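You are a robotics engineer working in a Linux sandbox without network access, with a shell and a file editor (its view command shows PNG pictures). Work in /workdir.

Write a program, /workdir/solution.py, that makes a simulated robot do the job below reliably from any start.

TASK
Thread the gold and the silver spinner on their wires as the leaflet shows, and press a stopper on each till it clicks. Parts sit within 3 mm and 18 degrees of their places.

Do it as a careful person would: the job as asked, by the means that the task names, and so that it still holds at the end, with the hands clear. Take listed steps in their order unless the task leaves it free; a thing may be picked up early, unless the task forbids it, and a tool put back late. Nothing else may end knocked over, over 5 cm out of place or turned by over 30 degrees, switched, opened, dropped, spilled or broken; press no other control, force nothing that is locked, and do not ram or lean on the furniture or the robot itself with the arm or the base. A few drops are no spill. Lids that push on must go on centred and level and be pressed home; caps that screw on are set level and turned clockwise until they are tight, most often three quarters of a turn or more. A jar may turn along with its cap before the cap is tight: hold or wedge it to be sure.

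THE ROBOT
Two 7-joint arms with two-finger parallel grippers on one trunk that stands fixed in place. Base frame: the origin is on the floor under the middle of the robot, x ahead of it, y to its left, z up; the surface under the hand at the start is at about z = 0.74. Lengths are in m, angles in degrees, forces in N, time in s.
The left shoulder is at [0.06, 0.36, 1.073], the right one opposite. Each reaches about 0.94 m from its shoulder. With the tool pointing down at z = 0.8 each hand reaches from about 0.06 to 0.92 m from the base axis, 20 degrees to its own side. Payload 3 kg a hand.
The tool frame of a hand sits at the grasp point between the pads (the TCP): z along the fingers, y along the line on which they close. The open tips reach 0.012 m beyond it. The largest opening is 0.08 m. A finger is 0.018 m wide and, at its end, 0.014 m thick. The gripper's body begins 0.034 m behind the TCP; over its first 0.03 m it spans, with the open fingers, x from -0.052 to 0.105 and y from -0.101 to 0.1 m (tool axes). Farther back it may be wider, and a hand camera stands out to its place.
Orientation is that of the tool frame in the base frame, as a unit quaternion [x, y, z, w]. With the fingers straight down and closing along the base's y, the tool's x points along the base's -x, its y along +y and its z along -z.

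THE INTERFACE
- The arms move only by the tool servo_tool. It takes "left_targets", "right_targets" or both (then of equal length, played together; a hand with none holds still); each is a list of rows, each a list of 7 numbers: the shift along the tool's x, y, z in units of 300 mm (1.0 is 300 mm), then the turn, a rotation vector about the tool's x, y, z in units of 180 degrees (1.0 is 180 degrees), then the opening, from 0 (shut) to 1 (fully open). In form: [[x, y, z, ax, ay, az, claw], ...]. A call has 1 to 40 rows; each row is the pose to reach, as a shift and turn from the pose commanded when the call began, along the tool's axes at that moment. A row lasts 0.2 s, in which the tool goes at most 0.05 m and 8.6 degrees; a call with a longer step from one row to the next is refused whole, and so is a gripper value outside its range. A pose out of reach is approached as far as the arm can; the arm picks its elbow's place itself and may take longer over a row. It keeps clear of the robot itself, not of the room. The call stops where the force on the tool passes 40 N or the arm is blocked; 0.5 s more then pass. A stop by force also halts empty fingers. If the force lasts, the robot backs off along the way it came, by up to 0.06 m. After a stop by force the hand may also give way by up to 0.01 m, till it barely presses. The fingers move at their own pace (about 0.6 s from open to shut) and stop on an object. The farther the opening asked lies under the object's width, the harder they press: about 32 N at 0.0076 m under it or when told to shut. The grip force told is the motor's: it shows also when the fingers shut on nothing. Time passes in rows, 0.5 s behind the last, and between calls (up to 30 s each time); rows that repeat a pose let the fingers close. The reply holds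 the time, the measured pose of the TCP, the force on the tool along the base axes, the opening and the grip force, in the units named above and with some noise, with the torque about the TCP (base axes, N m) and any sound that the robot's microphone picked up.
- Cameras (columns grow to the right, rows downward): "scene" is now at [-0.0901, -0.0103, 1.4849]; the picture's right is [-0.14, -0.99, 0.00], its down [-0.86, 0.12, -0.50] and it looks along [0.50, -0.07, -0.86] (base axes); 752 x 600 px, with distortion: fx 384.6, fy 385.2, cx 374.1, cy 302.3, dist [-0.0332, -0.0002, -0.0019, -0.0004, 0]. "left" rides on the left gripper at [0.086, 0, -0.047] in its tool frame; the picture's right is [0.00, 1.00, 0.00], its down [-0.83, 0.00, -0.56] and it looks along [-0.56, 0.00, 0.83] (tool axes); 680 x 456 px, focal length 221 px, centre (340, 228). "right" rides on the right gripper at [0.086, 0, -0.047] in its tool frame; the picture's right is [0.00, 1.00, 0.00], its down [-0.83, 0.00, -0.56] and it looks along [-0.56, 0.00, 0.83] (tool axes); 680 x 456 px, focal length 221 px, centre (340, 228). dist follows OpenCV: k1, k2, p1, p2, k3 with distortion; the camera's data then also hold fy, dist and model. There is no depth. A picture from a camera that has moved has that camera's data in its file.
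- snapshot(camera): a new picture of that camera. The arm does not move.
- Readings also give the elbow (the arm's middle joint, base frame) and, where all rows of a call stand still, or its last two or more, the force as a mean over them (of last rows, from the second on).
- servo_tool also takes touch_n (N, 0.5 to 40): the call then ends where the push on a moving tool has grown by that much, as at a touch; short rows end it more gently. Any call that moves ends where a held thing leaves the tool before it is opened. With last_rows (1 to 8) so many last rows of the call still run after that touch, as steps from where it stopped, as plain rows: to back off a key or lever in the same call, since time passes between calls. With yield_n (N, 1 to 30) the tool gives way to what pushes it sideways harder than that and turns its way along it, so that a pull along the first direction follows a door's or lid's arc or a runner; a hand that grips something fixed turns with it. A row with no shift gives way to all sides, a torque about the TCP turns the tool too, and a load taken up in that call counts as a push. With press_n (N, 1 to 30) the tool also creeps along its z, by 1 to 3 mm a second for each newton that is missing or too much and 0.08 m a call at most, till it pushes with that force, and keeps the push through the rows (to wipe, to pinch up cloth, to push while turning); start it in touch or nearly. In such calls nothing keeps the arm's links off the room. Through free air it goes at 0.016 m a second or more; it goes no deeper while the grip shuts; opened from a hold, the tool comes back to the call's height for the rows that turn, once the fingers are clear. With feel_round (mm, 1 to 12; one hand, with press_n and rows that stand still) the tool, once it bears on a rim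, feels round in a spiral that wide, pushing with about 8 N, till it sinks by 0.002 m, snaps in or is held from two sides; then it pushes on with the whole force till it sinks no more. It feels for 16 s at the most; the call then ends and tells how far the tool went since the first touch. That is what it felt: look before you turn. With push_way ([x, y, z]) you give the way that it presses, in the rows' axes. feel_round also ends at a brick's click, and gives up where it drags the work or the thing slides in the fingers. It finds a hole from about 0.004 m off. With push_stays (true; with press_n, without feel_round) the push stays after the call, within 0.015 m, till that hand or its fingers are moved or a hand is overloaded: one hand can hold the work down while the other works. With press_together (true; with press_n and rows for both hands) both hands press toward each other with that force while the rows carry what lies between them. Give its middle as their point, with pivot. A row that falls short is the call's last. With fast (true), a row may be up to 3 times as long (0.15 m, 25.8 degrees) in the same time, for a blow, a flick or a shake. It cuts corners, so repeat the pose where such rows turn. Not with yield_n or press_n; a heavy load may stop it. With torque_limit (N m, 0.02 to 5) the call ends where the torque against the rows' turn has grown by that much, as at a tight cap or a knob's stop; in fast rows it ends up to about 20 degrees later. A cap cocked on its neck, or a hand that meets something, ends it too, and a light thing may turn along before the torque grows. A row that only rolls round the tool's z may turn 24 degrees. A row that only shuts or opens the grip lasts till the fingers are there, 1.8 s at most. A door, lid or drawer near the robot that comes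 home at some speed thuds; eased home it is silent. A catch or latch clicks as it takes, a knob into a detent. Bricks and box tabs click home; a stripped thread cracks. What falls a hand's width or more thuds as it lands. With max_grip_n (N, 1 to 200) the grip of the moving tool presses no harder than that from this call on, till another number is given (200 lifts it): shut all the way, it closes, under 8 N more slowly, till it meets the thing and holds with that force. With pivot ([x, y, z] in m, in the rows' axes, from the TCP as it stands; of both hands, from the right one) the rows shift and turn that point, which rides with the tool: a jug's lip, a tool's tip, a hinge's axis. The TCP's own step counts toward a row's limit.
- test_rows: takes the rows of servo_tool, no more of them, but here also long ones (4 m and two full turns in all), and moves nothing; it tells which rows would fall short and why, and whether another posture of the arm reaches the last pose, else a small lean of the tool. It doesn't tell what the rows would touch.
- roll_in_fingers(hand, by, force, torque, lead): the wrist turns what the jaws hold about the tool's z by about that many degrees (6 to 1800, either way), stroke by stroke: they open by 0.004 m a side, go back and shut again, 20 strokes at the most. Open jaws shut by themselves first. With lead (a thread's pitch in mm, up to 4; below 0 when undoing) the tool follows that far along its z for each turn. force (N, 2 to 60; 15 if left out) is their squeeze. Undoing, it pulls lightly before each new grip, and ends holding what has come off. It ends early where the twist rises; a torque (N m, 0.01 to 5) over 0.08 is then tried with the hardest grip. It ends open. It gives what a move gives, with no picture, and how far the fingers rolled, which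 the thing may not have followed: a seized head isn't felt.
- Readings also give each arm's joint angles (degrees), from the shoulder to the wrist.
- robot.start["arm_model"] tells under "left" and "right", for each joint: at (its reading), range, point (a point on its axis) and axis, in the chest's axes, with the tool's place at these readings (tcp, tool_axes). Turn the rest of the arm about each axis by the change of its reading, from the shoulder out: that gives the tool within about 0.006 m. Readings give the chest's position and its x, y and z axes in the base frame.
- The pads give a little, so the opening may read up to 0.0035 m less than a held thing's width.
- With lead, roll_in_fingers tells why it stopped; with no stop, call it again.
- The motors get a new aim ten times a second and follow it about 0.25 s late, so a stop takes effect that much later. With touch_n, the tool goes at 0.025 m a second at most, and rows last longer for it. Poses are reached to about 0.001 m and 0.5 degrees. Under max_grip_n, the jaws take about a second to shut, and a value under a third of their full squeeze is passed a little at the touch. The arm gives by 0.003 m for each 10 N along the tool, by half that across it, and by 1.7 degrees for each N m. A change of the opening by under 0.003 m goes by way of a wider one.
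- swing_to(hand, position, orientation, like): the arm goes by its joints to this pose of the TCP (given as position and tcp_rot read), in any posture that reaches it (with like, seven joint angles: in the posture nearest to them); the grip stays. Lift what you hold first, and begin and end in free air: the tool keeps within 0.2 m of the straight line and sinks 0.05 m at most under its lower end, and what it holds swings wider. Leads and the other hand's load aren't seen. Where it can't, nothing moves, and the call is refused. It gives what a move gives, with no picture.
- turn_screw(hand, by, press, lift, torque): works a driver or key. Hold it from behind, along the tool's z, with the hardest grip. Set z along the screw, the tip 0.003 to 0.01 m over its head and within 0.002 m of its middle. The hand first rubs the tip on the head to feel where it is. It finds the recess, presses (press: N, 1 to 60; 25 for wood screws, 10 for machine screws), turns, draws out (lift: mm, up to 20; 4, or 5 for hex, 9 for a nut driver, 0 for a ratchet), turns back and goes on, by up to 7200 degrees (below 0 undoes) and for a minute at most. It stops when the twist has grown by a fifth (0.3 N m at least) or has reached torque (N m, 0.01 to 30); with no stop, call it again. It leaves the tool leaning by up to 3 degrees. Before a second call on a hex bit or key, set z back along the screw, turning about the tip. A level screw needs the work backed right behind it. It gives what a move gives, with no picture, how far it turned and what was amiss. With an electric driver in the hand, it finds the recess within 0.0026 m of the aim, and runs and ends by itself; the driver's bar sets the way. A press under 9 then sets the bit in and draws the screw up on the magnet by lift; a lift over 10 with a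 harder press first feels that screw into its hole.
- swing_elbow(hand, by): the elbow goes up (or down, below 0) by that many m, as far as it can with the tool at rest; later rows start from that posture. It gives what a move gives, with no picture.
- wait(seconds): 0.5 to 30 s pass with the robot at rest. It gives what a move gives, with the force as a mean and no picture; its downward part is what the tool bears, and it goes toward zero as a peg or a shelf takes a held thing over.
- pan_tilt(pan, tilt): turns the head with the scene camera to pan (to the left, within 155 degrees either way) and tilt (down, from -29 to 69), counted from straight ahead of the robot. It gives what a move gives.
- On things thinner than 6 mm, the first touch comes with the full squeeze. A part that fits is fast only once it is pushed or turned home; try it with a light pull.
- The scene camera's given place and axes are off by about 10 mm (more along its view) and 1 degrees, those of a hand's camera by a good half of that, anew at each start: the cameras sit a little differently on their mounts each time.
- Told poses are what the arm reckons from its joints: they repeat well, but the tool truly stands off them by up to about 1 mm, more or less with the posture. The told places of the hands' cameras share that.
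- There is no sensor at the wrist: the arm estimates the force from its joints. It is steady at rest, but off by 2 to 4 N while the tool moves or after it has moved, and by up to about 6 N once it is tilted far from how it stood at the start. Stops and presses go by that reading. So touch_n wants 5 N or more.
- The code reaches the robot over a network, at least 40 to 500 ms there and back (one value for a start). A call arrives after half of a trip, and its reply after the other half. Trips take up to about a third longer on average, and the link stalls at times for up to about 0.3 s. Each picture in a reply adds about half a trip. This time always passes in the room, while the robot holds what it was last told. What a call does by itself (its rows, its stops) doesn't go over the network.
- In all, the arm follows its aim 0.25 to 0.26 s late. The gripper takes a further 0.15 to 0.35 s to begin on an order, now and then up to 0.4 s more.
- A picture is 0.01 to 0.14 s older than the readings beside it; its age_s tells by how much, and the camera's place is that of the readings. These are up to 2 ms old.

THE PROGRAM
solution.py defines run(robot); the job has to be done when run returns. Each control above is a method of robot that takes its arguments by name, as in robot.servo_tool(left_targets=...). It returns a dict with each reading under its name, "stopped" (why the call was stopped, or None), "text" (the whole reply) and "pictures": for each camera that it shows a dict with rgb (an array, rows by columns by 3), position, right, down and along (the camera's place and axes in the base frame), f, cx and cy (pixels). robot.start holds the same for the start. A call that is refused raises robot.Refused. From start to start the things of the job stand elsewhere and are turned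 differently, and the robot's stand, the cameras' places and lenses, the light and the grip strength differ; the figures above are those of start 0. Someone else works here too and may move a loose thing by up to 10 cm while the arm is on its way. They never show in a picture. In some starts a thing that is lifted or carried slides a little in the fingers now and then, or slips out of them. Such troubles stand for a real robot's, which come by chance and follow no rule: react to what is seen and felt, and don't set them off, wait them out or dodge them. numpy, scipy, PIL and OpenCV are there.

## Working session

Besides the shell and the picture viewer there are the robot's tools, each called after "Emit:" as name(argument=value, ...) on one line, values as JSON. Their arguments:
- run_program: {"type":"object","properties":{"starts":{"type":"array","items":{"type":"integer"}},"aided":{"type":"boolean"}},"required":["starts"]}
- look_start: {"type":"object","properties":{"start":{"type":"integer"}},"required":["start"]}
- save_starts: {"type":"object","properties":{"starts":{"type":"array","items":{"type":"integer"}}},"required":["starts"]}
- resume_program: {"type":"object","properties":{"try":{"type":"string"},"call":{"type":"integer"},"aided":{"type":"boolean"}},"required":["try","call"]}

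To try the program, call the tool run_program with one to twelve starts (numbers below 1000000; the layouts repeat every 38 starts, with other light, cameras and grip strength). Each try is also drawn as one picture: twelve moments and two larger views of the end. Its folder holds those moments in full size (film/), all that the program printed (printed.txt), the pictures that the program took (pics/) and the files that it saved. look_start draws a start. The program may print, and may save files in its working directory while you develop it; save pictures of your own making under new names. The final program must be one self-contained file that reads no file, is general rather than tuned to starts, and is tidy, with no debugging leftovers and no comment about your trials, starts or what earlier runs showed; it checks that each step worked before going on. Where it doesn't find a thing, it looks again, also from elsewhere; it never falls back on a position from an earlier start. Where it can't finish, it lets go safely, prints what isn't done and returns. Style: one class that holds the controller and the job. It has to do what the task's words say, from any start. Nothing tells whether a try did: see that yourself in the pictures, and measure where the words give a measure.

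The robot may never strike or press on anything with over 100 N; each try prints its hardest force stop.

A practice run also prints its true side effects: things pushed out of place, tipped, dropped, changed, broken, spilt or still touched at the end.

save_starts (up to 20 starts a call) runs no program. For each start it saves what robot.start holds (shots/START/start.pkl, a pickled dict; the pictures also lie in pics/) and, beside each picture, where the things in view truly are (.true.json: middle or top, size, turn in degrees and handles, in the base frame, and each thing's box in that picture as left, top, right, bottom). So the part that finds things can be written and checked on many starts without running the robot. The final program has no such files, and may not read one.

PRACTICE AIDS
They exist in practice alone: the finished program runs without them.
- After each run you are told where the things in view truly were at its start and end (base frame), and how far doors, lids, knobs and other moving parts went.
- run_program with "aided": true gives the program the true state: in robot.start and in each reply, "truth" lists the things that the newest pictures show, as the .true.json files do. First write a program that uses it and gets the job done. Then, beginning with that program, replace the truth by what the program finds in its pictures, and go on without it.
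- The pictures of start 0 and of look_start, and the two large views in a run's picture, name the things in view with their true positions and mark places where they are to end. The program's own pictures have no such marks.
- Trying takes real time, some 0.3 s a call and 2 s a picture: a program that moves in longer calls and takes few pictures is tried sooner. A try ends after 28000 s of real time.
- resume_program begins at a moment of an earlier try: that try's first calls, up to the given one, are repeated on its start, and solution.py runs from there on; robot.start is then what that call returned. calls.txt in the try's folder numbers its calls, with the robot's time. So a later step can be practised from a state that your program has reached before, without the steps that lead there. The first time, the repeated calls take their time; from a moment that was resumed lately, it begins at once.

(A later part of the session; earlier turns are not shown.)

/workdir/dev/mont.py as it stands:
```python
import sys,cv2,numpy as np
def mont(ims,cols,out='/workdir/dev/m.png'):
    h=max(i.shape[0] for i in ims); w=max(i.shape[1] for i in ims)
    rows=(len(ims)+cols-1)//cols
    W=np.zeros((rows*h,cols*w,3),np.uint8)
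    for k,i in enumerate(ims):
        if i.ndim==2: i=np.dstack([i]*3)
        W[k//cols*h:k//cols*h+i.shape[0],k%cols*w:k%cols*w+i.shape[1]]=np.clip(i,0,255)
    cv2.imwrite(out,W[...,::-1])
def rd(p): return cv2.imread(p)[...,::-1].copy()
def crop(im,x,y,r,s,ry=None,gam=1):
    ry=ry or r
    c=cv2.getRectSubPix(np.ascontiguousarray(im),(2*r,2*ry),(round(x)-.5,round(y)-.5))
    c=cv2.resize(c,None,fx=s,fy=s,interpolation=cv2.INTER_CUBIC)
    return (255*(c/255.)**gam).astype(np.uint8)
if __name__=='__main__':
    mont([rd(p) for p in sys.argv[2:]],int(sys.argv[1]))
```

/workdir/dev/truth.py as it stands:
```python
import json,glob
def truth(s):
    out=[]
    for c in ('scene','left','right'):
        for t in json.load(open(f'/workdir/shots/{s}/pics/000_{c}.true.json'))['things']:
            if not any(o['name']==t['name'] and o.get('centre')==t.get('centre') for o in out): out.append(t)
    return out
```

```bash
cd /workdir; cat dev/lib.py; cat dev/v44.py; ls runs/033_start42483; cat runs/033_start42483/printed.txt | head -40; cat dev/trace.py
```

```text
import sys,glob,pickle,time,os
sys.path.insert(0,'/workdir/dev')
from mont import *
from truth import truth
for f in sorted(glob.glob('/workdir/src/[0-8]*.py')): exec(compile(open(f).read(),f,'exec'))
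np.set_printoptions(precision=2,suppress=True,linewidth=200)
def draw(view,items,centre=None,r=40,s=5,gam=.65,ry=None):
    ry=ry or r
    if centre is None: centre=place_of(items[0][1])
    c=np.rint(np.clip(project(view,centre)[0],-500,1500))
    im=np.ascontiguousarray(crop(view.rgb,c[0],c[1],r,s,ry,gam=gam))
    for (form,P),col in zip(items,[(0,255,0),(0,200,255),(255,255,0)]*9):
        m=match(form,P[None],view,.8); px=project(view,m.points[0])[0]
        for q,sh,su in zip(px,m.shown[0],m.support[0]):
            if sh: cv2.circle(im,tuple(np.rint(((q-c+[r,ry]+.5)*s-.5)*16).astype(int).tolist()),20,col if su>.3 else (255,0,0),-1,cv2.LINE_AA,4)
    return im
def label(im,t):
    im=np.ascontiguousarray(im)
    for k,l in enumerate(str(t).split('\n')): cv2.putText(im,l,(3,13+14*k),0,.42,(255,255,0),1,cv2.LINE_AA)
    return im
def mk(rgb,cam):
    h=np.ones((456,680),bool); h[3:-3,3:-3]=0
    return Record(rgb=rgb,camera=cam,f=220.8,centre=np.array([339.5,227.5]),hidden=h,edges=None)
def fit_dims(maker,q,groups,sd,slack=[.01]*3+[.3]*3,widths=(2,2,1.5,1.5,1,1,.8,.8,.7,.7)):
    """groups: list of [pose, views]"""
    q=np.array(q,float); q0=q.copy(); n=len(q); sd=np.broadcast_to(sd,n)
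    for wd in widths:
        H=np.diag(1/sd**2); b=-(q-q0)/sd**2; keep=[]
        f=maker(q); fs=[maker(q+d*1e-3) for d in np.eye(n)]
        for g in groups:
            A=[]
            for v in g[1]:
                m=match(f,g[0][None],v,wd); p=m.pull[0]; pts=m.points[0]
                Jq=np.array([((outline(k,g[0][None],place_of(v.camera))[0][0]-pts)*p*1e3).sum(1) for k in fs]).T
                A.append(np.c_[p,np.cross(pts-place_of(g[0]),p),Jq,m.miss[0]]*m.support[0][:,None]**.5)
            A=np.vstack(A); N=A.T@A; Pi=np.linalg.inv(N[:6,:6]+np.diag(1/np.maximum(g[2] if len(g)>2 else slack,1e-6)**2))
            S=N[6:,6:]-N[6:,:6]@Pi@N[:6,6:]; H+=S[:-1,:-1]; b+=S[:-1,-1]; keep.append((Pi,N))
        d=np.linalg.solve(H,b); q+=d
        for g,(Pi,N) in zip(groups,keep):
            s=Pi@(N[:6,-1]-N[:6,6:-1]@d); g[0]=pose(place_of(g[0])+s[:3],rotation(s[3:])@turn_of(g[0]))
    print('q',q,'sd',np.sqrt(np.diag(np.linalg.inv(H)))*.4)
    return q
def tilt(P): return angle_between(P[:3,2],Z)/DEG
def pic(rgb,cam): return dict(rgb=rgb,position=cam[:3,3],right=cam[:3,0],down=cam[:3,1],along=cam[:3,2],f=220.8,cx=340,cy=228)
def p6(M): return np.r_[place_of(M)*1e3,rotation_vector(turn_of(M))/DEG]
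S12=[0,3,4,6,7,11,15,16,21,22,25,29]
NOM=pose([.086,0,-.047],rotation(np.array([-26.79,-26.79,87.06])*DEG))
def survey(s,C=None):
    L=pickle.load(open(f'/workdir/runs/009_start{s}/log.pkl','rb')); C=pickle.load(open('/workdir/dev/cal9b.pkl','rb')) if C is None else C
    off={h:np.mean([place_of(l[4])-place_of(l[3]@inverse(NOM)) for l in L if l[0]==h],0) for h in SIDE}
    return [make_view(pic(l[2],l[3]),shifted(l[3]@inverse(NOM),off[l[0]]),C.get((s,l[0]),NOM),l[5]) for l in L]
def run8():
    x=np.array([-0.16,6.05,2.35,0.18,0.03,0.02]); C=pickle.load(open('/workdir/dev/cal9b.pkl','rb'))[0,'right']
    W={'a':.035,'b':.035,'done':.035,'body':.035}
    return [make_view(pic(l[1],l[2]),l[3],C,W.get(l[0],.0146 if i<17 else .0108)) for i,l in enumerate(pickle.load(open('/workdir/runs/008_start0/log.pkl','rb')))]
import warnings; warnings.simplefilter('ignore',RuntimeWarning)
KIND={k.name:k for st in STEPS for k in st}
def kind_of(t): return KIND[t['name'].replace('spinner ','').replace('wire ','grey ')]
def parts_truth(s): return [t for t in truth(s%38) if 'board' not in t['name'] and 'jig' not in t['name']]
def scene(s):
    V=survey(s); b=pickle.load(open('/workdir/dev/bench9.pkl','rb'))[s]
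    for i,v in enumerate(V): v.rgb=np.clip(v.rgb*b.gain['right' if i<8 else 'left'],0,255).astype('u1')
    return V,b
def true_sighting(t,V,b,n=4):
    k=kind_of(t); c=np.array(t['centre']); near=nearest_windows(V,c,45*MM,n,b.ground)
    return sight(k,c,near,b,3*MM+k.extent/4),near
def stack_clouds(jig,counts): return [cloud_of(Record(sort=STEPS[k][w],pose=on_wire(jig,w,seat_height(k)))) for w in (0,1) for k in range(counts[w])]
def pitch_of(T): return np.arctan2(T[2,0],-T[2,2])/DEG
def describe(p): return 'NONE' if not p else '%s c%.1f(%.1f,%.1f) p%d>%d w%d o%s'%(p.hand[0],p.cost,p.pick.cost,p.place.cost,round(pitch_of(p.pick.tool)),round(pitch_of(p.place.tool)),p.width*1e3,np.rint(place_of(inverse(p.grip))[::2]*1e3))
def topview(b,L,f,r=60,tool=None,op=None,txt=''):
    R=obstacles(b,[cloud_of(g) for g in L if g is not f])[1]; im=cv2.applyColorMap(np.uint8(np.minimum(np.sqrt(R.astype(float))*25,255)),cv2.COLORMAP_BONE)[...,::-1].copy()
    im[cells(cloud_of(f))]=(255,200,0); im[cells(apply(f.pose,f.sort.core))]=(255,0,0)
    if tool is not None: p=fingers(op,op); im[cells(apply(tool,p[p[:,2]>0]))]=(0,255,0)
    c=cells(place_of(f.pose)); return label(cv2.resize(im[c[0]-r:c[0]+r,c[1]-r:c[1]+r][::-1,::-1],(240,240),interpolation=0),txt)
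def case(s):
    b=pickle.load(open('dev/bench9.pkl','rb'))[s]; b.ground=ground_of(b); return b,[Record(sort=KIND[n],pose=P) for n,P in pickle.load(open('dev/loose9.pkl','rb'))[s]]
def records(d):
    with open(glob.glob(f'/workdir/runs/{d}/log.pkl')[0],'rb') as f:
        while f.peek(1): yield pickle.load(f)
def as_sighting(a): return a and Record(sort=KIND[a[0]],pose=a[1],rating=.5)
def shots(d,by=None):
    for t,n,k in records(d):
        if t!='shot' or by and k['by'] not in by.split(): continue
        r=Record(**k,n=n,run=d); p={**r.picture}; p['rgb']=np.uint8(np.minimum(cv2.imdecode(p['rgb'],1)*r.gains[r.hand],255)); r.view=make_view(p,r.tool,r.mounts[r.hand],r.width)
        r.held=as_sighting(r.held); r.loose=[as_sighting(a) for a in r.loose]; r.stacks=[[as_sighting(a) for a in s] for s in r.stacks]; r.bench=r.bench and Record(**r.bench); yield r
def true_of(r,sort,near):
    c=[t for t in r.truth if t['name'].replace('spinner ','').replace('wire ','grey ')==sort.name]
    return min(c,key=lambda t:length(near-t['centre'])) if c else None
def run_scene(d):
    R=[]
    for r in shots(d,'survey'):
        R.append(r)
        if len(R)==16: break
    k=next(k for t,n,k in records(d) if k['bench']); b=Record(**k['bench']); b.ground=ground_of(b); V=[]; T={}
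    for r in R:
        p={**r.picture}; p['rgb']=np.uint8(np.minimum(cv2.imdecode(p['rgb'],1)*k['gains'][r.hand],255)); V.append(make_view(p,r.tool,k['mounts'][r.hand],r.width))
        for t in r.truth:
            if t['name'].split()[-1] in ('bead','body','blade','stopper'): T[t['name'],'stopper' in t['name'] and tuple(np.round(t['centre'],2))]=t
    return V,b,list(T.values())
def case(s):
    b,L=pickle.load(open(f'/workdir/dev/cases/{s}.pkl','rb')); b=Record(**b); b.ground=ground_of(b); return b,[as_sighting(a) for a in L]
def save_case(s,b,F): pickle.dump(({k:v for k,v in vars(b).items() if k!='ground'},[(f.sort.name,f.pose) for f in F]),open(f'/workdir/dev/cases/{s}.pkl','wb'))
def views_of(s):
    return scene(s)[0] if s in S12 else run_scene(os.path.basename(glob.glob(f'/workdir/runs/01[578]_start{s}')[0]))[0]
def hard_case(key):
    """bench, part, other clouds, stack counts"""
    s,name=key.split(':')[:2]
    if '_' in s:
        k=next(k for t,n,k in records(s) if t=='shot' and n>=int(key.split(':')[2])); b=Record(**k['bench']); b.ground=ground_of(b); L=[as_sighting(a) for a in k['loose']]
    else: b,L=case(int(s))
    f=max([f for f in L if f.sort.name.startswith(name)],key=lambda f:f.pose[0,3]); step=next(k for k,st in enumerate(STEPS) if any(f.sort is d for d in st))
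    C=[cloud_of(g) for g in L if g is not f and (any(g.sort is d for st in STEPS[step+1:] for d in st) or g.sort is STEPS[step][1] and step<6)]
    return b,f,C,[step+(f.sort is STEPS[step][1]),step]
def hcase(s,name):
    b,L,cnt=pickle.load(open(f'/workdir/dev/cases/h{s}.pkl','rb')); b=Record(**b); b.ground=ground_of(b); L=[as_sighting(a) for a in L]
    f=[f for f in L if f.sort.name.startswith(name)][-1]
    return b,f,L,obstacles(b,[cloud_of(g) for g in L if g is not f]+stack_clouds(b.jig,cnt))
def parts_of(hand,T,jaws,R):
    tips,upper=apply(T,jaws),apply(T,UPPER_HAND); w=wrist_of(hand,T)
    return 'strain %.1f reach %.0f tips %.1f upper %.1f arm %.1f'%(strain(hand,T),length(place_of(w)-shoulder(hand))*1e3,headroom(R[1],tips)*1e3,headroom(R[6],upper)*1e3,headroom(R[14],apply(w,FOREARM))*1e3)
def get(key):
    if key[0]=='h':
        s,name=key[1:].split(':'); b,L,cnt=pickle.load(open(f'/workdir/dev/cases/h{s}.pkl','rb')); b=Record(**b); b.ground=ground_of(b); L=[as_sighting(a) for a in L]
        f=[f for f in L if f.sort.name.startswith(name)][-1]; return b,f,[cloud_of(g) for g in L if g is not f],cnt
    return hard_case(key)
NOAV=lambda h,t:np.zeros(t.shape[:-2])
exec(open('/workdir/dev/lib.py').read())
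for key in sys.argv[1:]:
    b,f,C,cnt=get(key); R=obstacles(b,C+stack_clouds(b.jig,cnt)); t0=time.time()
    p=plan_push(f,R,[],NOAV); print(key,nearest_rest(f.sort,f.pose)[0],p and (p.hand,'%.1f'%p.pick.cost,p.pick.opening,lean_of(p.pick.tool)),'%.0fs'%(time.time()-t0),flush=True)
calls.txt
film
film.png
pics
printed.txt
solution.py
Setback: there is no way to grip the silver blade.
Setback: there is no way to grip the silver blade.
Setback: there is no way to grip the silver blade.
Setback: there is no way to grip the silver blade.
Setback: there is no way to grip the silver blade.
Setback: there is no way to grip the silver blade.
Setback: there is no way to grip the silver blade.
Setback: there is no way to grip the silver blade.
Setback: there is no way to grip the silver blade.
Setback: there is no way to grip the silver blade.
Setback: there is no way to grip the silver blade.
Setback: there is no way to grip the silver blade.
Setback: there is no way to grip the silver blade.
Setback: there is no way to grip the silver blade.
Not done: the silver spinner lacks its silver blade, pink bead, grey stopper, because too many tries went wrong.


# ---- development tracing (not part of the final program)
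import sys,pickle,time,functools,traceback,warnings
warnings.simplefilter('ignore',RuntimeWarning)
np.set_printoptions(precision=1,suppress=True,linewidth=200)
cv2.setNumThreads(1)
_LIMIT=1300; _J=None; _shots=[]; _n=[0]; _truth={}
def _log(*a): print('%4d %5.0f'%(_n[0],_J.reading['time_s'] if _J else 0),*a,flush=True)
def _p(P): return '%s t%.0f y%.0f'%(place_of(P)*1e3,angle_between(P[:3,2],Z)/DEG,np.arctan2(P[1,0],P[0,0])/DEG)
def _true(sort,near):
    c=[t for t in _truth.get('now',[]) if t['name'].replace('spinner ','').replace('wire ','grey ')==sort.name]
    return min(c,key=lambda t:length(near-t['centre'])) if c else None
def _err(s,T=np.eye(4)):
    m=apply(T,middle_of(s)); t=_true(s.sort,m)
    return ' TRUE err %s t%d y%d'%((m-t['centre'])@turn_of(T)*1e3,t['tilt'],t['yaw']) if t else ''
def _wrap(name,say,cls=None):
    f=getattr(cls,name) if cls else globals()[name]
    @functools.wraps(f)
    def g(*a,**k):
        t0=time.process_time(); r=f(*a,**k); m=say(r,*a,**k)
        if m: _log(name,m,'(%.0fs)'%(time.process_time()-t0) if time.process_time()-t0>3 else '')
        return r
    setattr(cls,name,g) if cls else globals().__setitem__(name,g)
def _pitch(T): return round(np.arctan2(T[2,0],-T[2,2])/DEG)
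def _dump(tag,**k): pickle.dump((tag,_n[0],k),open('log.pkl','ab'))
def _ss(s): return (s.sort.name,s.pose)
def _state(J): return dict(mounts=J.mounts,gains=J.gains,hand=J.hand,opening=J.opening,surveys=J.surveys,bench=J.bench and {k:v for k,v in vars(J.bench).items() if k!='ground'},loose=[_ss(s) for s in J.loose],stacks=[[_ss(s) for s in st] for st in J.stacks],held=J.held and _ss(J.held))
_wrap('plan_carry',lambda p,*a:'NONE' if not p else '%s c%.1f(%.1f,%.1f) p%d>%d w%d o%s'%(p.hand[0],p.cost,p.pick.cost,p.place.cost,_pitch(p.pick.tool),_pitch(p.place.tool),p.width*1e3,place_of(inverse(p.grip))[::2]*1e3))
_wrap('plan_push',lambda p,part,*a:'NONE' if not p else '%s c%.1f o%d lean%.0f by %s -> %s'%(p.hand[0],3*p.pick.cost,p.pick.opening*1e3,lean_of(p.pick.tool),place_of(p.place.tool-p.pick.tool)[:2]*1e3,_p(pushed(part,np.array([[p.pick.tool,p.place.tool]]),p.pick.opening,.5)[0,-1])))
_wrap('plan_shove',lambda p,*a:'NONE' if not p else '%s c%.1f to %s'%(p.hand[0],3*p.pick.cost,_p(p.target)))
_wrap('plan_nudge',lambda p,b,*a:sys._getframe(2).f_code.co_name=='plan' and _p(b.jig)+(' NONE' if not p else ' %s c%.1f lean%.0f to %s'%(p.hand[0],p.pick.cost,lean_of(p.pick.tool),_p(p.jig))))
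_wrap('moved_board',lambda p,b,*a:p is not None and _p(b)+' -> '+_p(p)+str([(t['centre'],t['yaw']) for t in _truth['now'] if 'board' in t['name']]))
_wrap('plan_swing',lambda p,h,s,*a:'NONE' if not p else '%s c%.1f lean%.0f %.0f>%.0f'%(p.hand[0],p.pick.cost,lean_of(p.pick.tool),s,p.spin))
_wrap('choose_plan',lambda p,*a:p.deed!='thread' and '%s %.1f'%(p.deed,p.cost),SpinnerJob)
_wrap('sight',lambda s,k,c,V,*a:sys._getframe(2).f_code.co_name=='observe' and '%.2f/%.2f b%.2f %s%s'%(s.rating,rated(s.sort,s.pose,V[-1:]).rating,bore_evidence(s.sort,s.pose[None],V)[0],_p(s.pose),_err(s)))
_wrap('sight_on_wire',lambda s,step,w,*a:'%s %.2f dz%.1f %s%s'%(s.sort.name,s.rating,(s.pose[2,3]-TABLE-seat_height(step))*1e3,_p(s.pose),_err(s)))
_wrap('sight_in_hand',lambda s,h,*a:'%.2f moved %s turned %s%s'%(s.rating,(place_of(s.pose)-place_of(h.pose))*1e3,rotation_vector(turn_of(s.pose)@turn_of(h.pose).T)/DEG,_err(s,_J.tool())))
_wrap('find_parts',lambda F,W,*a:'%d of %d '%(len(F),len(W))+' '.join('%s:%.2f'%(f.sort.name[:4],f.rating) for f in F if f.rating<.45))
_wrap('place_jig',lambda r,J,jig:_p(jig),SpinnerJob)
_wrap('fit_jig',lambda r,J,v:'%s %.2f %s'%(r,score(J.jig_form(),J.bench.jig[None],v)[0],_p(J.bench.jig)),SpinnerJob)
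_wrap('can_reach',lambda r,*a:not r and 'NO',SpinnerJob)
_wrap('set_jaws',lambda r,J,o,**k:not o and 'width %.1f F%s'%(J.read('gripper_width')*1e3,J.read('wrist_force')),SpinnerJob)
class _Robot:
    def __init__(s,r): s.r=r; s.start=r.start; s.Refused=r.Refused; s.track=[]
    def __getattr__(s,name):
        def f(**k):
            r=getattr(s.r,name)(**k); _n[0]+=1
            if name=='snapshot':
                _truth['now']=r.get('truth',[]); p=r['pictures'][k['camera']]; fr=sys._getframe(1); fr=fr.f_back if fr.f_code.co_name=='look' else fr
                _dump('shot',by=fr.f_code.co_name,picture={**p,'rgb':cv2.imencode('.png',p['rgb'])[1]},tool=_J.tool(),width=_J.read('gripper_width'),truth=_truth['now'],**_state(_J))
            elif name=='servo_tool':
                s.track.append((r[_J.hand+'_position'][2]*1e3,r[_J.hand+'_wrist_force']))
                if r['stopped'] or r.get('heard'): _log('  !',(r['stopped'] or '').replace('the force on the tool','F').split(';')[0][11:75],r.get('heard'),np.array(r[_J.hand+'_position'])*1e3,r[_J.hand+'_wrist_force'])
            elif name=='test_rows' and 'short' in r['text']: _log('  ',r['text'][:150])
            return r
        return f
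_creep=SpinnerJob.creep
def _c(J,*a,**k):
    J.robot.track=[]; r=_creep(J,*a,**k); T=J.robot.track; _log('creep',r,' '.join('%.1f:%.0f/%.0f'%(z,f[2]-T[0][1][2],length(np.subtract(f,T[0][1])[:2])) for z,f in T)); return r
SpinnerJob.creep=_c
_add=SpinnerJob.add_part
def _a(J,wire):
    if _n[0]>_LIMIT: raise LookupError('dev limit')
    _log('=====',STEPS[len(J.stacks[wire])][wire].name); _dump('state',time=J.reading['time_s'],at=J.reading['left_position']+J.reading['right_position'],**_state(J)); return _add(J,wire)
SpinnerJob.add_part=_a
def _restore(J,k):
    K={s.name:s for st in STEPS for s in st}; S=lambda a:Record(sort=K[a[0]],pose=a[1],rating=.5)
    J.mounts,J.gains,J.hand,J.opening,J.surveys=k['mounts'],k['gains'],k['hand'],k['opening'],k['surveys']
    J.bench=Record(**k['bench']); J.place_jig(J.bench.jig); J.loose=[S(a) for a in k['loose']]; J.stacks=tuple([S(a) for a in st] for st in k['stacks']); J.held=k['held'] and S(k['held'])
def _records(path):
    with open(path,'rb') as f:
        while f.peek(1): yield pickle.load(f)
def _main(J): J.run()
def run(robot):
    global _J
    if 'arm_model' not in robot.start or robot.start.get('time_s',9)>1: robot.start={**robot.wait(seconds=.5),'pictures':pickle.load(open('/workdir/shots/0/start.pkl','rb'))['pictures']}
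    out=sys.stdout; sys.stdout=open('out.txt','w'); _J=J=SpinnerJob(_Robot(robot))
    try:
        if robot.start['time_s']>1:
            import glob
            at=robot.start['left_position']+robot.start['right_position']
            C=[(length(np.subtract(k['at'],at)),n,k) for d in open('/workdir/dev/resume.txt').read().split() for t,n,k in _records(f'/workdir/runs/{d}/log.pkl') if t=='state']
            d,_n[0],k=min(C,key=lambda c:c[0]); _log('resumed',d); _restore(J,k)
        _main(J)
    except Exception: print(traceback.format_exc()); print('CRASH',traceback.format_exc()[-300:],file=out)
    finally: _log('END cpu %.0f'%time.process_time(),[len(s) for s in J.stacks]); _dump('state',time=J.reading['time_s'],at=J.reading['left_position']+J.reading['right_position'],**_state(J)); sys.stdout=out
```

```bash
cd /workdir; cat src/60_plan.py src/40_arm.py src/52_relief.py
```

```text
# ---------------------------------------------------------------- planning grips
# A grip is the tool's pose in a part's frame. Costs have no unit: about 1 is a slight drawback.

UNFIT = 25.0
GAPS = {7 * MM: 0.0, 3 * MM: 1.5}
FINGER = np.vstack([grid([-9, 9], [0, 20], [12]) * MM, sparse(block((-9, 0, -34), (9, 20, 12), 2.6))])
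UPPER_HAND = sparse(np.vstack([
    block((-22, -102, -125), (22, 102, -34), 10), block((-52, -18, -85), (-28, 18, -45), 10),
    block((70, -13, -87), (110, 13, -43), 10), block((25, -13, -95), (70, 13, -65), 10),
    block((-25, -100, -170), (25, 0, -130), 13), drum(47, -300, -100, 13)]))
FOREARM = sparse(np.vstack([block((-52, -125, -160), (52, 55, 0), 21), drum(52, -125, 55, 21)[:, [0, 2, 1]]]))


def fingers(inner, outer):
    """Points on the room that the fingers take up between two openings."""
    x, y, z = FINGER.T
    y = inner / 2 + y / (20 * MM) * ((outer - inner) / 2 + np.interp(z, [-34 * MM, 12 * MM], [28 * MM, 14 * MM]))
    return np.column_stack([x, y, z, x, -y, z]).reshape(-1, 3)


def wrist_of(hand, tools):
    """Frames in the wrist, with y along its hinge and z along the forearm, for the posture with the elbow up."""
    along = tools[..., :3, 2]
    flange = place_of(tools) - 0.207 * along - shoulder(hand)
    wrist = 0.9 * flange
    for _ in range(3):
        reach, level = np.clip(length(wrist), 0.15, 0.719)[..., None], unit(np.cross(wrist, Z))
        dip = 12 * DEG + np.arccos((reach ** 2 + 0.393 ** 2 - 0.327 ** 2) / (2 * 0.393 * reach))
        forearm = np.cos(dip) * unit(wrist) + np.sin(dip) * np.cross(unit(wrist), level)
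        straight = np.interp(dot(along, forearm), [0.6, 0.85], [0, 0.5])[..., None]
        offset = unit(np.cross(np.cross(along, forearm) + straight * level, along))
        wrist = flange - 0.088 * offset
    hinge = np.cross(along, offset)
    return pose(shoulder(hand) + wrist, np.stack([np.cross(hinge, forearm), hinge, forearm], -1))


def excess(value, easy, hard):
    """A cost that is 0 up to an easy value and 4 at a hard one."""
    return 4 * np.maximum((value - easy) / (hard - easy), 0) ** 2


def strain(hand, tools):
    """The cost of the postures that tool poses take."""
    wrists = wrist_of(hand, tools)
    out, hinge = place_of(wrists) - shoulder(hand), wrists[..., :3, 1]
    roll = np.arctan2(dot(hinge, tools[..., :3, 0]), dot(hinge, tools[..., :3, 1])) / DEG
    twist = np.abs((roll - 45 * SIDE[hand]) % 360 - 180)
    return (sum(excess(length(out), *span) for span in ((0.35, 0.27), (0.5, 1.1), (0.695, 0.717), (0.717, 0.72)))
            + excess(twist, 45, 400) + excess(twist, 125, 152)
            + excess(angle_between(hinge, np.cross(out, Z)), 70 * DEG, 125 * DEG)
            + excess(angle_between(wrists[..., :3, 2], tools[..., :3, 2]), 35 * DEG, -25 * DEG)
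            + excess(-SIDE[hand] * np.arctan2(out[..., 1], out[..., 0]), 40 * DEG, 65 * DEG))


def crowding(hand, tools, jaws, reliefs, count=None):
    """The cost of how near the hand comes to things, or a lower bound on it from so many points of each piece."""
    tips, upper = apply(tools, jaws[:count]), apply(tools, UPPER_HAND[:count])
    under_arm = headroom(reliefs[14], apply(wrist_of(hand, tools), FOREARM[:count]))
    return (excess(headroom(reliefs[1], tips), 1.6 * MM, 0.4 * MM)
            + np.minimum(excess(headroom(reliefs[3], tips), 0.5 * MM, -MM), 3)
            + excess(headroom(reliefs[6], upper), 5 * MM, 2 * MM)
            + np.minimum(excess(headroom(reliefs[14], upper), 10 * MM, 0), 2)
            + excess(under_arm, 20 * MM, 5 * MM) + excess(under_arm, 5 * MM, 2.5 * MM))


def walled_off(hand, tools, reliefs):
    """For which tool poses the hand or the forearm is so deep in something that a slight shift won't help."""
    return np.minimum(headroom(reliefs[1], apply(tools, UPPER_HAND)),
                      headroom(reliefs[6], apply(wrist_of(hand, tools), FOREARM))) < -12 * MM


def worst(costs):
    """For each of some options, the highest cost along its path."""
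    return costs.max(tuple(range(1, costs.ndim)))


def best_stance(hand, tools, costs, width, reliefs, limit=UNFIT):
    """The cheapest of some tool poses, or paths, with the jaws about that width; None if all pass the limit."""
    best = None
    for gap, gap_cost in GAPS.items():
        jaws, some = fingers(width - MM, width + 2 * gap), np.flatnonzero(costs + gap_cost < limit)
        if not len(some):
            break
        bounds = costs[some] + gap_cost + worst(crowding(hand, tools[some], jaws, reliefs, 60))
        for bound, index in sorted(zip(bounds, some)):
            if bound >= limit:
                break
            cost = costs[index] + gap_cost + crowding(hand, tools[index], jaws, reliefs).max()
            if cost < limit:
                limit = cost
                best = Record(hand=hand, cost=cost, index=index, tool=tools[index], opening=width + 2 * gap)
    return best


def best_sweep(tips, costs, width, reliefs, aversion):
    """The best plan to take either hand's fingertips along one of some paths, with the tool at any lean; or None."""
    leans = square(32, 8)
    paths = np.vstack(pose(place_of(tips), rotation(leans * DEG)[:, None, None] @ turn_of(tips)) @ pose(-12 * MM * Z))
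    costs = np.add.outer(length(leans) / 8, costs).ravel()
    stances = [best_stance(hand, paths, costs + worst(strain(hand, paths) + aversion(hand, paths)), width, reliefs)
               for hand in SIDE]
    best = min(filter(None, stances), key=lambda stance: stance.cost, default=None)
    return best and Record(hand=best.hand, path=best.tool, pick=altered(best, tool=best.tool[0]),
                           place=Record(tool=best.tool[-1]))


def bumps(hand, tools, opening, relief):
    """How many points of the hand, its load and the forearm come too near to the relief at these tool poses."""
    body = np.vstack([UPPER_HAND, block((-30, -15 - opening / 2 / MM, 0), (30, 15 + opening / 2 / MM, 40), 15)])
    return sum(np.count_nonzero(clearances(relief, points) < 15 * MM)
               for points in (apply(tools, body), apply(wrist_of(hand, tools), FOREARM)))


def plan_route(hand, start, goal, opening, relief):
    """Waypoints from one tool pose to another: straight up, across as high as need be, and straight down."""
    routes, levels = [], spaced(min(start[2, 3], goal[2, 3]), 1.1, 0.025)
    for detour, level in itertools.product(([], [own_side(hand, *HOME)]), levels):
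        first, last = (shifted(end, max(level - end[2, 3], 0) * Z) for end in (start, goal))
        stops = [first, *(pose(place_of(via), turn_of(end)) for via in detour for end in (first, last)), last]
        across = np.vstack([way(hand, one, other, 0.015) for one, other in itertools.pairwise(stops)])
        routes.append((bumps(hand, across, opening, relief), stops + [goal]))
        if routes[-1][0] == 0:
            break
    return min(routes, key=lambda route: route[0])[1]


def hold(poses, width, spins=(0,), waist=0.0, leaf=np.empty((0, 3))):
    """A way to hold a part: the poses that it can be taken to have, its width between the pads, and the
    tool's possible spins about them."""
    return Record(poses=np.reshape(poses, (-1, 4, 4)), width=width, spins=spins, waist=waist, leaf=leaf)


def both_ways(most, step):
    return np.add.outer([0, 180], spaced(-most, most, step)).ravel()


def spun_round(frame, step=15):
    """A frame turned about its z in even steps, beginning with its y level."""
    return frame @ pose(turn=spun(np.arctan2(frame[2, 1], frame[2, 0]) / DEG + np.arange(0, 360, step)))


def true_hold(sighting):
    """The hold across the bore, which threading needs."""
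    sort, frames = sighting.sort, spun_round(sighting.pose)
    if sort.family == "blade":
        return hold(sighting.pose, 2 * sort.radius, both_ways(40, 10), leaf=sort.leaf)
    if sort.family == "bead":
        frames = np.vstack([frames, frames @ pose(turn=FINGERS_DOWN)])
    return hold(frames, 2 * sort.radius, waist=sort.waist)


def rough_holds(sighting):
    """Holds that are only good for laying a part elsewhere; their poses are about upright, whatever the part's is."""
    sort, frame = sighting.sort, true_hold(sighting).poses[0]
    middle = pose(apply(frame, sort.waist * Z), spun(yaw_of(frame)))
    if sort.family == "blade":
        middle = pose(place_of(frame), rotation(np.arctan2(frame[1, 0], frame[0, 0]) * Z))
        return [hold(rolled, 2 * (sort.radius + MM), both_ways(40, 10), leaf=apply(inverse(rolled) @ frame, sort.leaf))
                for rolled in middle @ pose(MM * Z, rotation(np.outer([0, -13, 13], DEG * X)))]
    if sort.family == "body" and abs(frame[2, 2]) < 0.7:
        return [hold(middle, 2 * sort.radius + 2 * MM, both_ways(40, 10))]
    radius = sort.radius if abs(frame[2, 2]) > 0.95 else min(sort.extent, sort.radius + 3 * MM)
    return [hold(spun_round(pose(place_of(frame)), 7.5), 2 * radius)]


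def leaf_hold(blade):
    """A rough hold across a blade's leaf, at the height of its lower edge."""
    edges = apply(blade.pose, LEAF_WAIST + np.outer([-0.5, 0.5], LEAF_WIDTH * Y))
    return hold(pose([*edges.mean(0)[:2], edges[:, 2].min()], spun(yaw_of(blade.pose))), LEAF_WIDTH, both_ways(20, 5))


def righting_tilt(part):
    """The degrees by which to tilt a roughly held part, so that it comes to lie better than it did."""
    if nearest_rest(part.sort, part.pose)[0] < 2:
        return 0
    return 90 if part.sort.family == "stopper" else -35


def pinches(leaf, grip):
    x, y, z = apply(inverse(grip), leaf).T
    return np.any((np.abs(x) < 9.5 * MM) & (z < 12.5 * MM) & (np.abs(y) > 3.5 * MM))


def lean_of(tools):
    return angle_between(tools[..., :3, 2], -Z) / DEG


def plan_carry(holds, reliefs, goal, aversion, limit=5):
    """The best hand and grip to bring a part from among the reliefs to one of a goal's poses, or None.

    A goal has poses, their costs and its own reliefs; aversion(hand, tools) gives further costs.
    """
    offsets = grid(spaced(-6, 6, 1.5), [0], spaced(3, 9, 1))
    offset_costs = (offsets[:, 0] / 4) ** 2 + ((offsets[:, 2] - 4) / 3.5) ** 2
    best = None
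    for held, hand in itertools.product(holds, sorted(SIDE, key=lambda hand: -SIDE[hand] * holds[0].poses[0, 1, 3])):
        spin, pitch = grid(held.spins, spaced(-100, 100, 10)).T
        grips = pose(held.waist * Z, attitude(spin, pitch))
        grip_costs = np.add.outer(6 * np.sin(spin * DEG) ** 2, offset_costs)
        picks, places = held.poses @ grips[:, None], goal.poses @ grips[:, None]
        pick_costs = (strain(hand, picks) + aversion(hand, picks) + excess(lean_of(picks), 42, 55)
                      + excess(np.abs(picks[..., 2, 1]), 0, 0.4))
        pick_costs[pick_costs < limit] += UNFIT * walled_off(hand, picks[pick_costs < limit], reliefs)
        place_costs = strain(hand, places) + aversion(hand, places) + excess(lean_of(places), 0, 110) + goal.costs
        bounds = grip_costs[..., None] + (pick_costs + place_costs.min(1)[:, None])[:, None]
        options = np.argwhere(bounds < limit)
        tools = picks[options[:, 0], options[:, 2]] @ pose(-offsets[options[:, 1]] * MM)
        jaws = fingers(held.width - MM, held.width + 2 * min(GAPS))
        bounds = bounds[tuple(options.T)] + crowding(hand, tools, jaws, reliefs, 20)
        for n in np.argsort(bounds):
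            g, k, p = options[n]
            grip, spare = grips[g] @ pose(-offsets[k] * MM), limit - grip_costs[g, k]
            if bounds[n] >= 0.9 * limit:
                break
            if pinches(held.leaf, grip):
                continue
            pick = best_stance(hand, tools[[n]], pick_costs[g, [p]], held.width, reliefs, spare - place_costs[g].min())
            place = pick and best_stance(hand, goal.poses @ grip, place_costs[g], held.width, goal.reliefs,
                                         spare - pick.cost)
            if place:
                limit = grip_costs[g, k] + pick.cost + place.cost
                best = Record(hand=hand, grip=grip, width=held.width, pick=pick, place=place, cost=limit)
    return best if best or limit == UNFIT else plan_carry(holds, reliefs, goal, aversion, UNFIT)


def wire_goal(jig, wire, step, reliefs):
    """Where a part may be let go on its wire. A blade had best point outward at once."""
    sort, seat = STEPS[step][wire], seat_height(step)
    lowest = max(seat + 1.5 * MM, WIRE_TIP - 26 * MM)
    heights = [seat] if sort.family == "stopper" else np.arange(lowest, WIRE_TIP - sort.half, 4 * MM)[:4]
    height, spin = grid(heights, np.arange(-165, 181, 15)).T
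    costs = (height - height[0]) / (12 * MM) + (sort.family == "blade") * (spin != 0) * (5 + np.abs(spin) / 60)
    return Record(poses=on_wire(jig, wire, height, spin), costs=costs, reliefs=reliefs, heights=height, spins=spin)


def plan_swing(hub, spin, reliefs, aversion):
    """A plan to swing a blade back toward its pose at a hub, from so many degrees off, as far as one sweep can."""
    for most in (90, 45, 20):
        aim, plans = spin - np.clip(spin, -most, most), []
        arc = hub @ pose(turn=spun(spaced(spin, aim - FORK_LAG * np.sign(spin), 5)))
        for cost, (fork, width) in enumerate(FORKS):
            if plan := best_sweep(arc @ pose(fork, attitude([0, 180]))[:, None], [cost] * 2, width, reliefs, aversion):
                plans.append(altered(plan, spin=aim, width=width))
        if plans:
            return min(plans, key=lambda plan: plan.pick.cost)
    return None


def table_goal(bench, reliefs, near, height, tilt):
    """Poses at that height and tilt over a free patch of the table, in easy reach and not far from a place."""
    room = cv2.distanceTransform(np.uint8(reliefs[1] == 0), cv2.DIST_L2, 5) * MM
    spots = grid(spaced(max(0.42, bench.table[0, 3] - 0.3), 0.68, 0.01), spaced(-0.35, 0.25, 0.01), [TABLE + height])
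    spot = spots[np.argmax(np.minimum(room[cells(spots)], 0.08) - 0.05 * length(spots - near))]
    return Record(poses=pose(spot, spun(np.arange(0, 360, 15)) @ rotation(tilt * DEG * Y)), costs=0, reliefs=reliefs)


# ---------------------------------------------------------------- the arms

SIDE = {"left": 1, "right": -1}
FINGERS_DOWN = np.diag([-1.0, 1.0, -1.0])
WIDE = 0.05  # an opening at which the fingers are out of the camera's way
EASY_POSTURE = [0, -20, 0, 130, 0, 70, 0]  # joint angles in degrees, with the elbow over the shoulder
# Tool poses of the left hand: x, y, z, yaw, pitch.
PARK, HOME = (0.36, 0.36, 1.17, 0, 0), (0.5, 0.2, 1.1, 0, 10)
SURVEY = [HOME, (0.5, 0.32, 0.96, 0, 0), (0.68, 0.33, 0.93, -80, 25), (0.7, 0.3, 0.93, -10, 10),
          (0.68, 0.15, 0.94, -60, -10), (0.7, 0.08, 0.93, 0, 15), (0.55, 0.12, 0.94, 50, 0), (0.5, 0.12, 0.96, 0, 10)]


def attitude(yaw, pitch=0.0):
    """A tool turn, from degrees. At yaw 0 the camera is on the robot's side; pitch turns its gaze downward."""
    return rotation(np.multiply.outer(yaw, Z * DEG)) @ FINGERS_DOWN @ rotation(np.multiply.outer(pitch, Y * DEG))


def own_side(hand, x, y, z, yaw, pitch):
    """A tool pose given for the left hand, mirrored for the right one."""
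    return pose([x, SIDE[hand] * y, z], attitude(SIDE[hand] * yaw, pitch))


def shoulder(hand):
    return np.array([0.06, 0.36 * SIDE[hand], 1.073])


def lean_and_yaw(hand, tool):
    """The tool's lean from straight down (a rotation vector), and its yaw within the wrist's range."""
    along = tool[:3, 2]
    lean = unit(np.cross(-Z, along)) * angle_between(-Z, along)
    across = rotation(-lean) @ tool[:3, 1]
    out = place_of(tool) - shoulder(hand)
    middle = np.arctan2(out[1], out[0]) - SIDE[hand] * 45 * DEG
    return lean, middle + (np.arctan2(-across[0], across[1]) - middle + np.pi) % (2 * np.pi) - np.pi


def way(hand, start, goal, step=0.045):
    """Evenly spaced tool poses after start up to goal, turning the way that the wrist can go."""
    (lean0, yaw0), (lean1, yaw1) = lean_and_yaw(hand, start), lean_and_yaw(hand, goal)
    count = max(1, np.linalg.norm(place_of(goal) - place_of(start)) / step,
                (np.linalg.norm(lean1 - lean0) + abs(yaw1 - yaw0)) / (8.3 * DEG))
    share = np.linspace(0, 1, 1 + int(np.ceil(count)))[1:, None]
    return pose(place_of(start) + share * (place_of(goal) - place_of(start)),
                rotation(lean0 + share * (lean1 - lean0)) @ rotation((yaw0 + share * (yaw1 - yaw0)) * Z) @ FINGERS_DOWN)


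def rows_for(start, poses, opening):
    """The rows that lead through poses; their turns keep growing past half a turn."""
    steps = inverse(start) @ poses
    turns = rotation_vector(turn_of(steps))
    for earlier, turn in itertools.pairwise(turns):
        if length(turn - earlier) > np.pi:
            turn -= 2 * np.pi * unit(turn)
    return np.column_stack([place_of(steps) / 0.3, turns / np.pi, np.full(len(steps), opening / 0.08)]).tolist()


# ---------------------------------------------------------------- the bench as a relief
# A relief holds, for each square millimetre of the floor plan, how many millimetres things rise over the table.

RELIEF_ORIGIN, RELIEF_SIZE, WALL = np.array([0.0, -0.9]), (1300, 1800), 255
PIN, COLLAR = turned([(1.3, 0), (0, 0)]), turned([(4, 15), (0, 15)])


def cells(points):
    index = np.clip(np.rint((points[..., :2] - RELIEF_ORIGIN) / MM).astype(np.int32), 0, np.subtract(RELIEF_SIZE, 1))
    return index[..., 0], index[..., 1]


def heaped(relief, clouds):
    """The relief with clouds of points heaped on it."""
    relief = relief.copy()
    for points in clouds:
        np.maximum.at(relief, cells(points), np.uint8(np.clip(np.rint((points[..., 2] - TABLE) / MM), 0, WALL)))
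    return relief


def clearances(relief, points):
    level = relief[cells(points)]
    return points[..., 2] - TABLE - np.where(level == WALL, 1.0, level * MM)


def headroom(relief, points):
    """How far the lowest of some points is over the relief."""
    return clearances(relief, points).min(-1)


def peg_tops(bench):
    return np.vstack([apply(board, PEGS * [mirror, 1, 1] * MM) for board, mirror in zip(bench.boards, (-1, 1))])


def ground_of(bench):
    """The relief of all that a part can lie on; beside and behind the table it is walled."""
    relief = np.full(RELIEF_SIZE, WALL, np.uint8)
    corners = apply(bench.table, [(-1.2, -0.6, 0), (0.4, -0.6, 0), (0.4, 0.6, 0), (-1.2, 0.6, 0)])
    cv2.fillConvexPoly(relief, np.transpose(cells(corners)[::-1]).astype(np.int32), 0)
    sheet = block((-212, 0, 0), (212, 0, 320), 0.7) @ np.array([X, Y, LEAFLET_UP])
    return heaped(relief, [apply(bench.leaflet, sheet),
                           apply(bench.jig, block((-100, -37.5, 25), (100, 37.5, 25), 0.7)),
                           apply(np.array(bench.boards), block((-100, -90, 9), (100, 90, 9), 0.7)),
                           COLLAR + peg_tops(bench)[:, None] * [1, 1, 0] + TABLE * Z])


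def with_jig(bench, jig):
    return altered(bench, jig=jig, ground=ground_of(altered(bench, jig=jig)))


def obstacles(bench, clouds, wires=(0, 1)):
    """Reliefs of the bench with its pegs, wires and further clouds, widened by each of the hand's margins."""
    tops = peg_tops(bench)[:, None]
    posts = tops[tops[:, 0, 2] > TABLE + 50 * MM] + turned([(3.5, -14), (0, -14)])
    chucks = [apply(on_wire(bench.jig, wire, CHUCK_TOP), turned([(9.5, 0), (0, 0)])) for wire in (0, 1)]
    tips = [apply(on_wire(bench.jig, wire, WIRE_TIP), PIN) for wire in wires]
    relief = heaped(bench.ground, [PIN + tops, posts, *chucks, *tips, *clouds])
    return {margin: cv2.dilate(relief, cv2.getStructuringElement(cv2.MORPH_ELLIPSE, (2 * margin + 1,) * 2))
            for margin in (1, 3, 6, 14)}
```

View /workdir/runs/033_start42483/film.png

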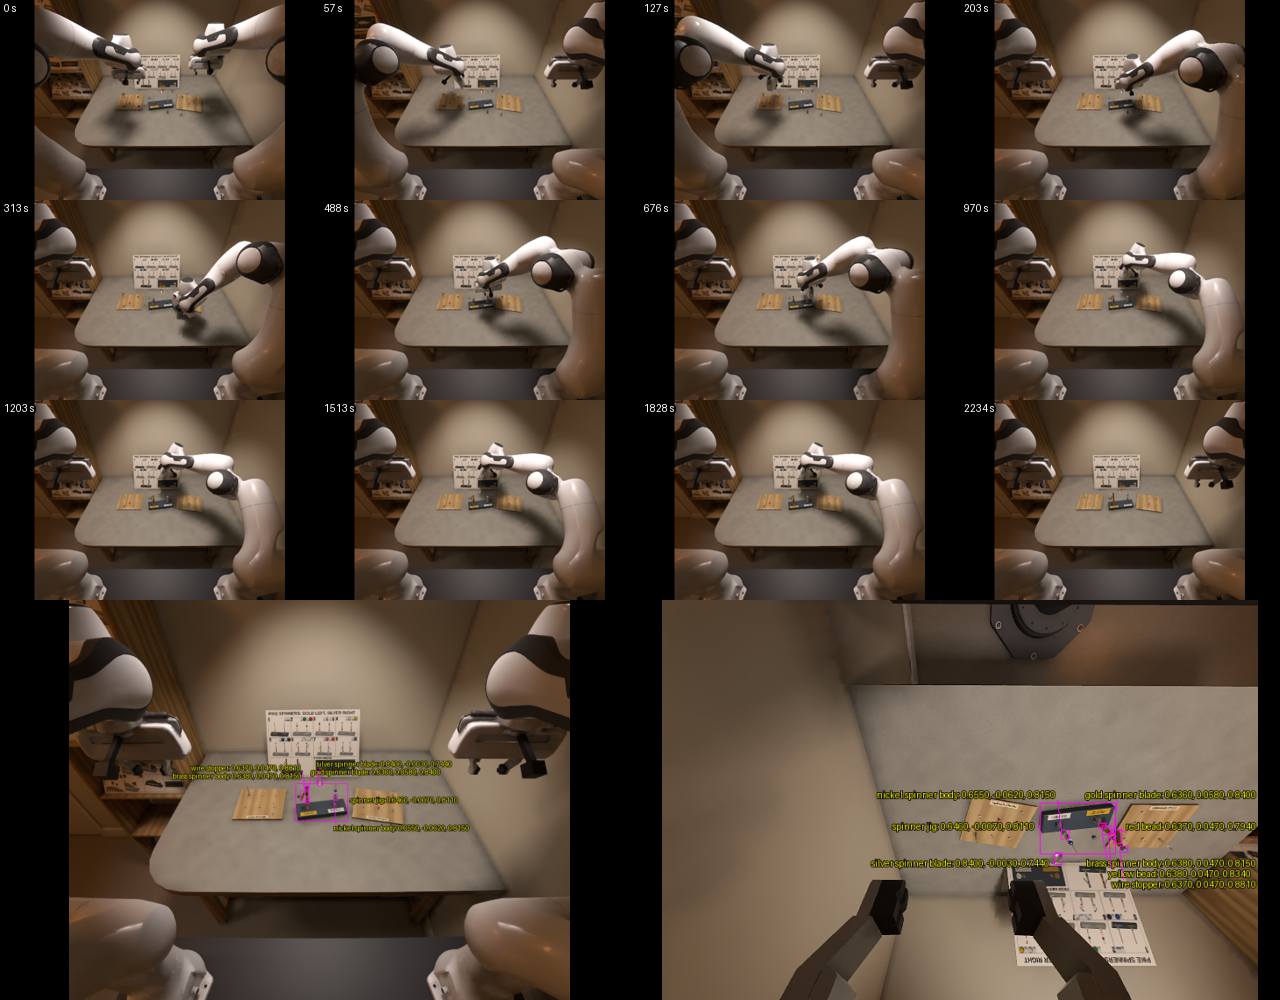

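```bash
cd /workdir; export OMP_NUM_THREADS=1; (timeout 550 python dev/v50.py 37:silver 0 > dev/o1.txt 2>&1 &) ; timeout 550 python dev/v44.py h78:gold 8:red 3:gold 3:grey 37:silver; sleep 100; cat dev/o1.txt
```

```text
h78:gold 2 ('right', '0.7', 0.006, np.float64(2.6589035783630606)) 24s
8:red 0 ('right', '4.9', 0.078, np.float64(25.357748349395926)) 12s
3:gold 1 ('left', '16.9', 0.006, np.float64(26.996899230982752)) 16s
3:grey 0 ('left', '2.1', 0.006, np.float64(29.24287935341456)) 24s
37:silver 0 None 14s
       ['l78:16.0/200', 'r6:20.6/14', 'r78:20.7/200', 'l6:21.7/8']
       ['l78:16.0/200', 'r6:18.2/200', 'r78:20.5/200', 'l6:20.9/126']
       ['l78:15.1/200', 'r6:17.5/200', 'l6:19.7/200', 'r78:20.5/200']
       ['l78:15.1/200', 'r6:17.5/200', 'l6:19.7/200']
       ['l78:15.1/200', 'r6:16.3/200']
       ['l78:14.8/200', 'r6:15.1/200']
       ['r6:13.2/200', 'l78:14.4/200']
right 13.2 0.006 [342.77  -5.69 -25.71   0.14 111.18   0.2    0.7    0.03] [-13.  32.   0.]
  -> [859.27   2.84 746.9 ] -170.06371779765038 4233.099972787479
       ['r6:13.4/18', 'l6:13.9/14', 'r78:17.3/200', 'l78:18.8/200']
       ['r6:13.4/200', 'l6:13.9/200', 'l78:17.1/200', 'r78:17.3/200']
       ['r6:13.2/152', 'l6:13.5/200', 'l78:14.7/200', 'r78:14.9/200']
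       ['l6:13.0/200', 'r6:13.2/200', 'l78:13.3/200']
       ['l6:12.2/200', 'r6:13.2/200']
       ['l6:12.1/200', 'r6:13.2/200']
       ['l6:12.0/200', 'r6:13.2/200']
left 11.9 0.006 [379.41 -12.28  15.24   0.96 243.53   0.07   0.54   0.04] [-18. -37.   0.]
  -> [843.93 -28.05 746.9 ] -171.90495779978662 834.902043981203
       ['l6:9.3/29', 'r78:10.5/200', 'r6:10.6/71', 'l78:12.1/200']
       ['l6:9.3/162', 'r6:9.5/200', 'r78:10.5/200', 'l78:10.5/200']
       ['r6:6.9/200', 'l6:9.1/129', 'r78:10.4/200', 'l78:10.4/200']
       ['r6:5.1/200', 'l6:8.9/194', 'r78:10.4/200']
       ['r6:3.9/200', 'l6:6.6/200']
       ['r6:3.6/200', 'l6:5.8/162']
       ['r6:3.1/200', 'l6:5.0/200']
right 3.1 0.006 [-21.26  -5.58 -11.4   -0.52 121.34  -0.07   0.56   0.11] [-56.  91.   0.]
  -> [785.41  60.9  746.9 ] -141.88909694586573 0.5994818562869506
```

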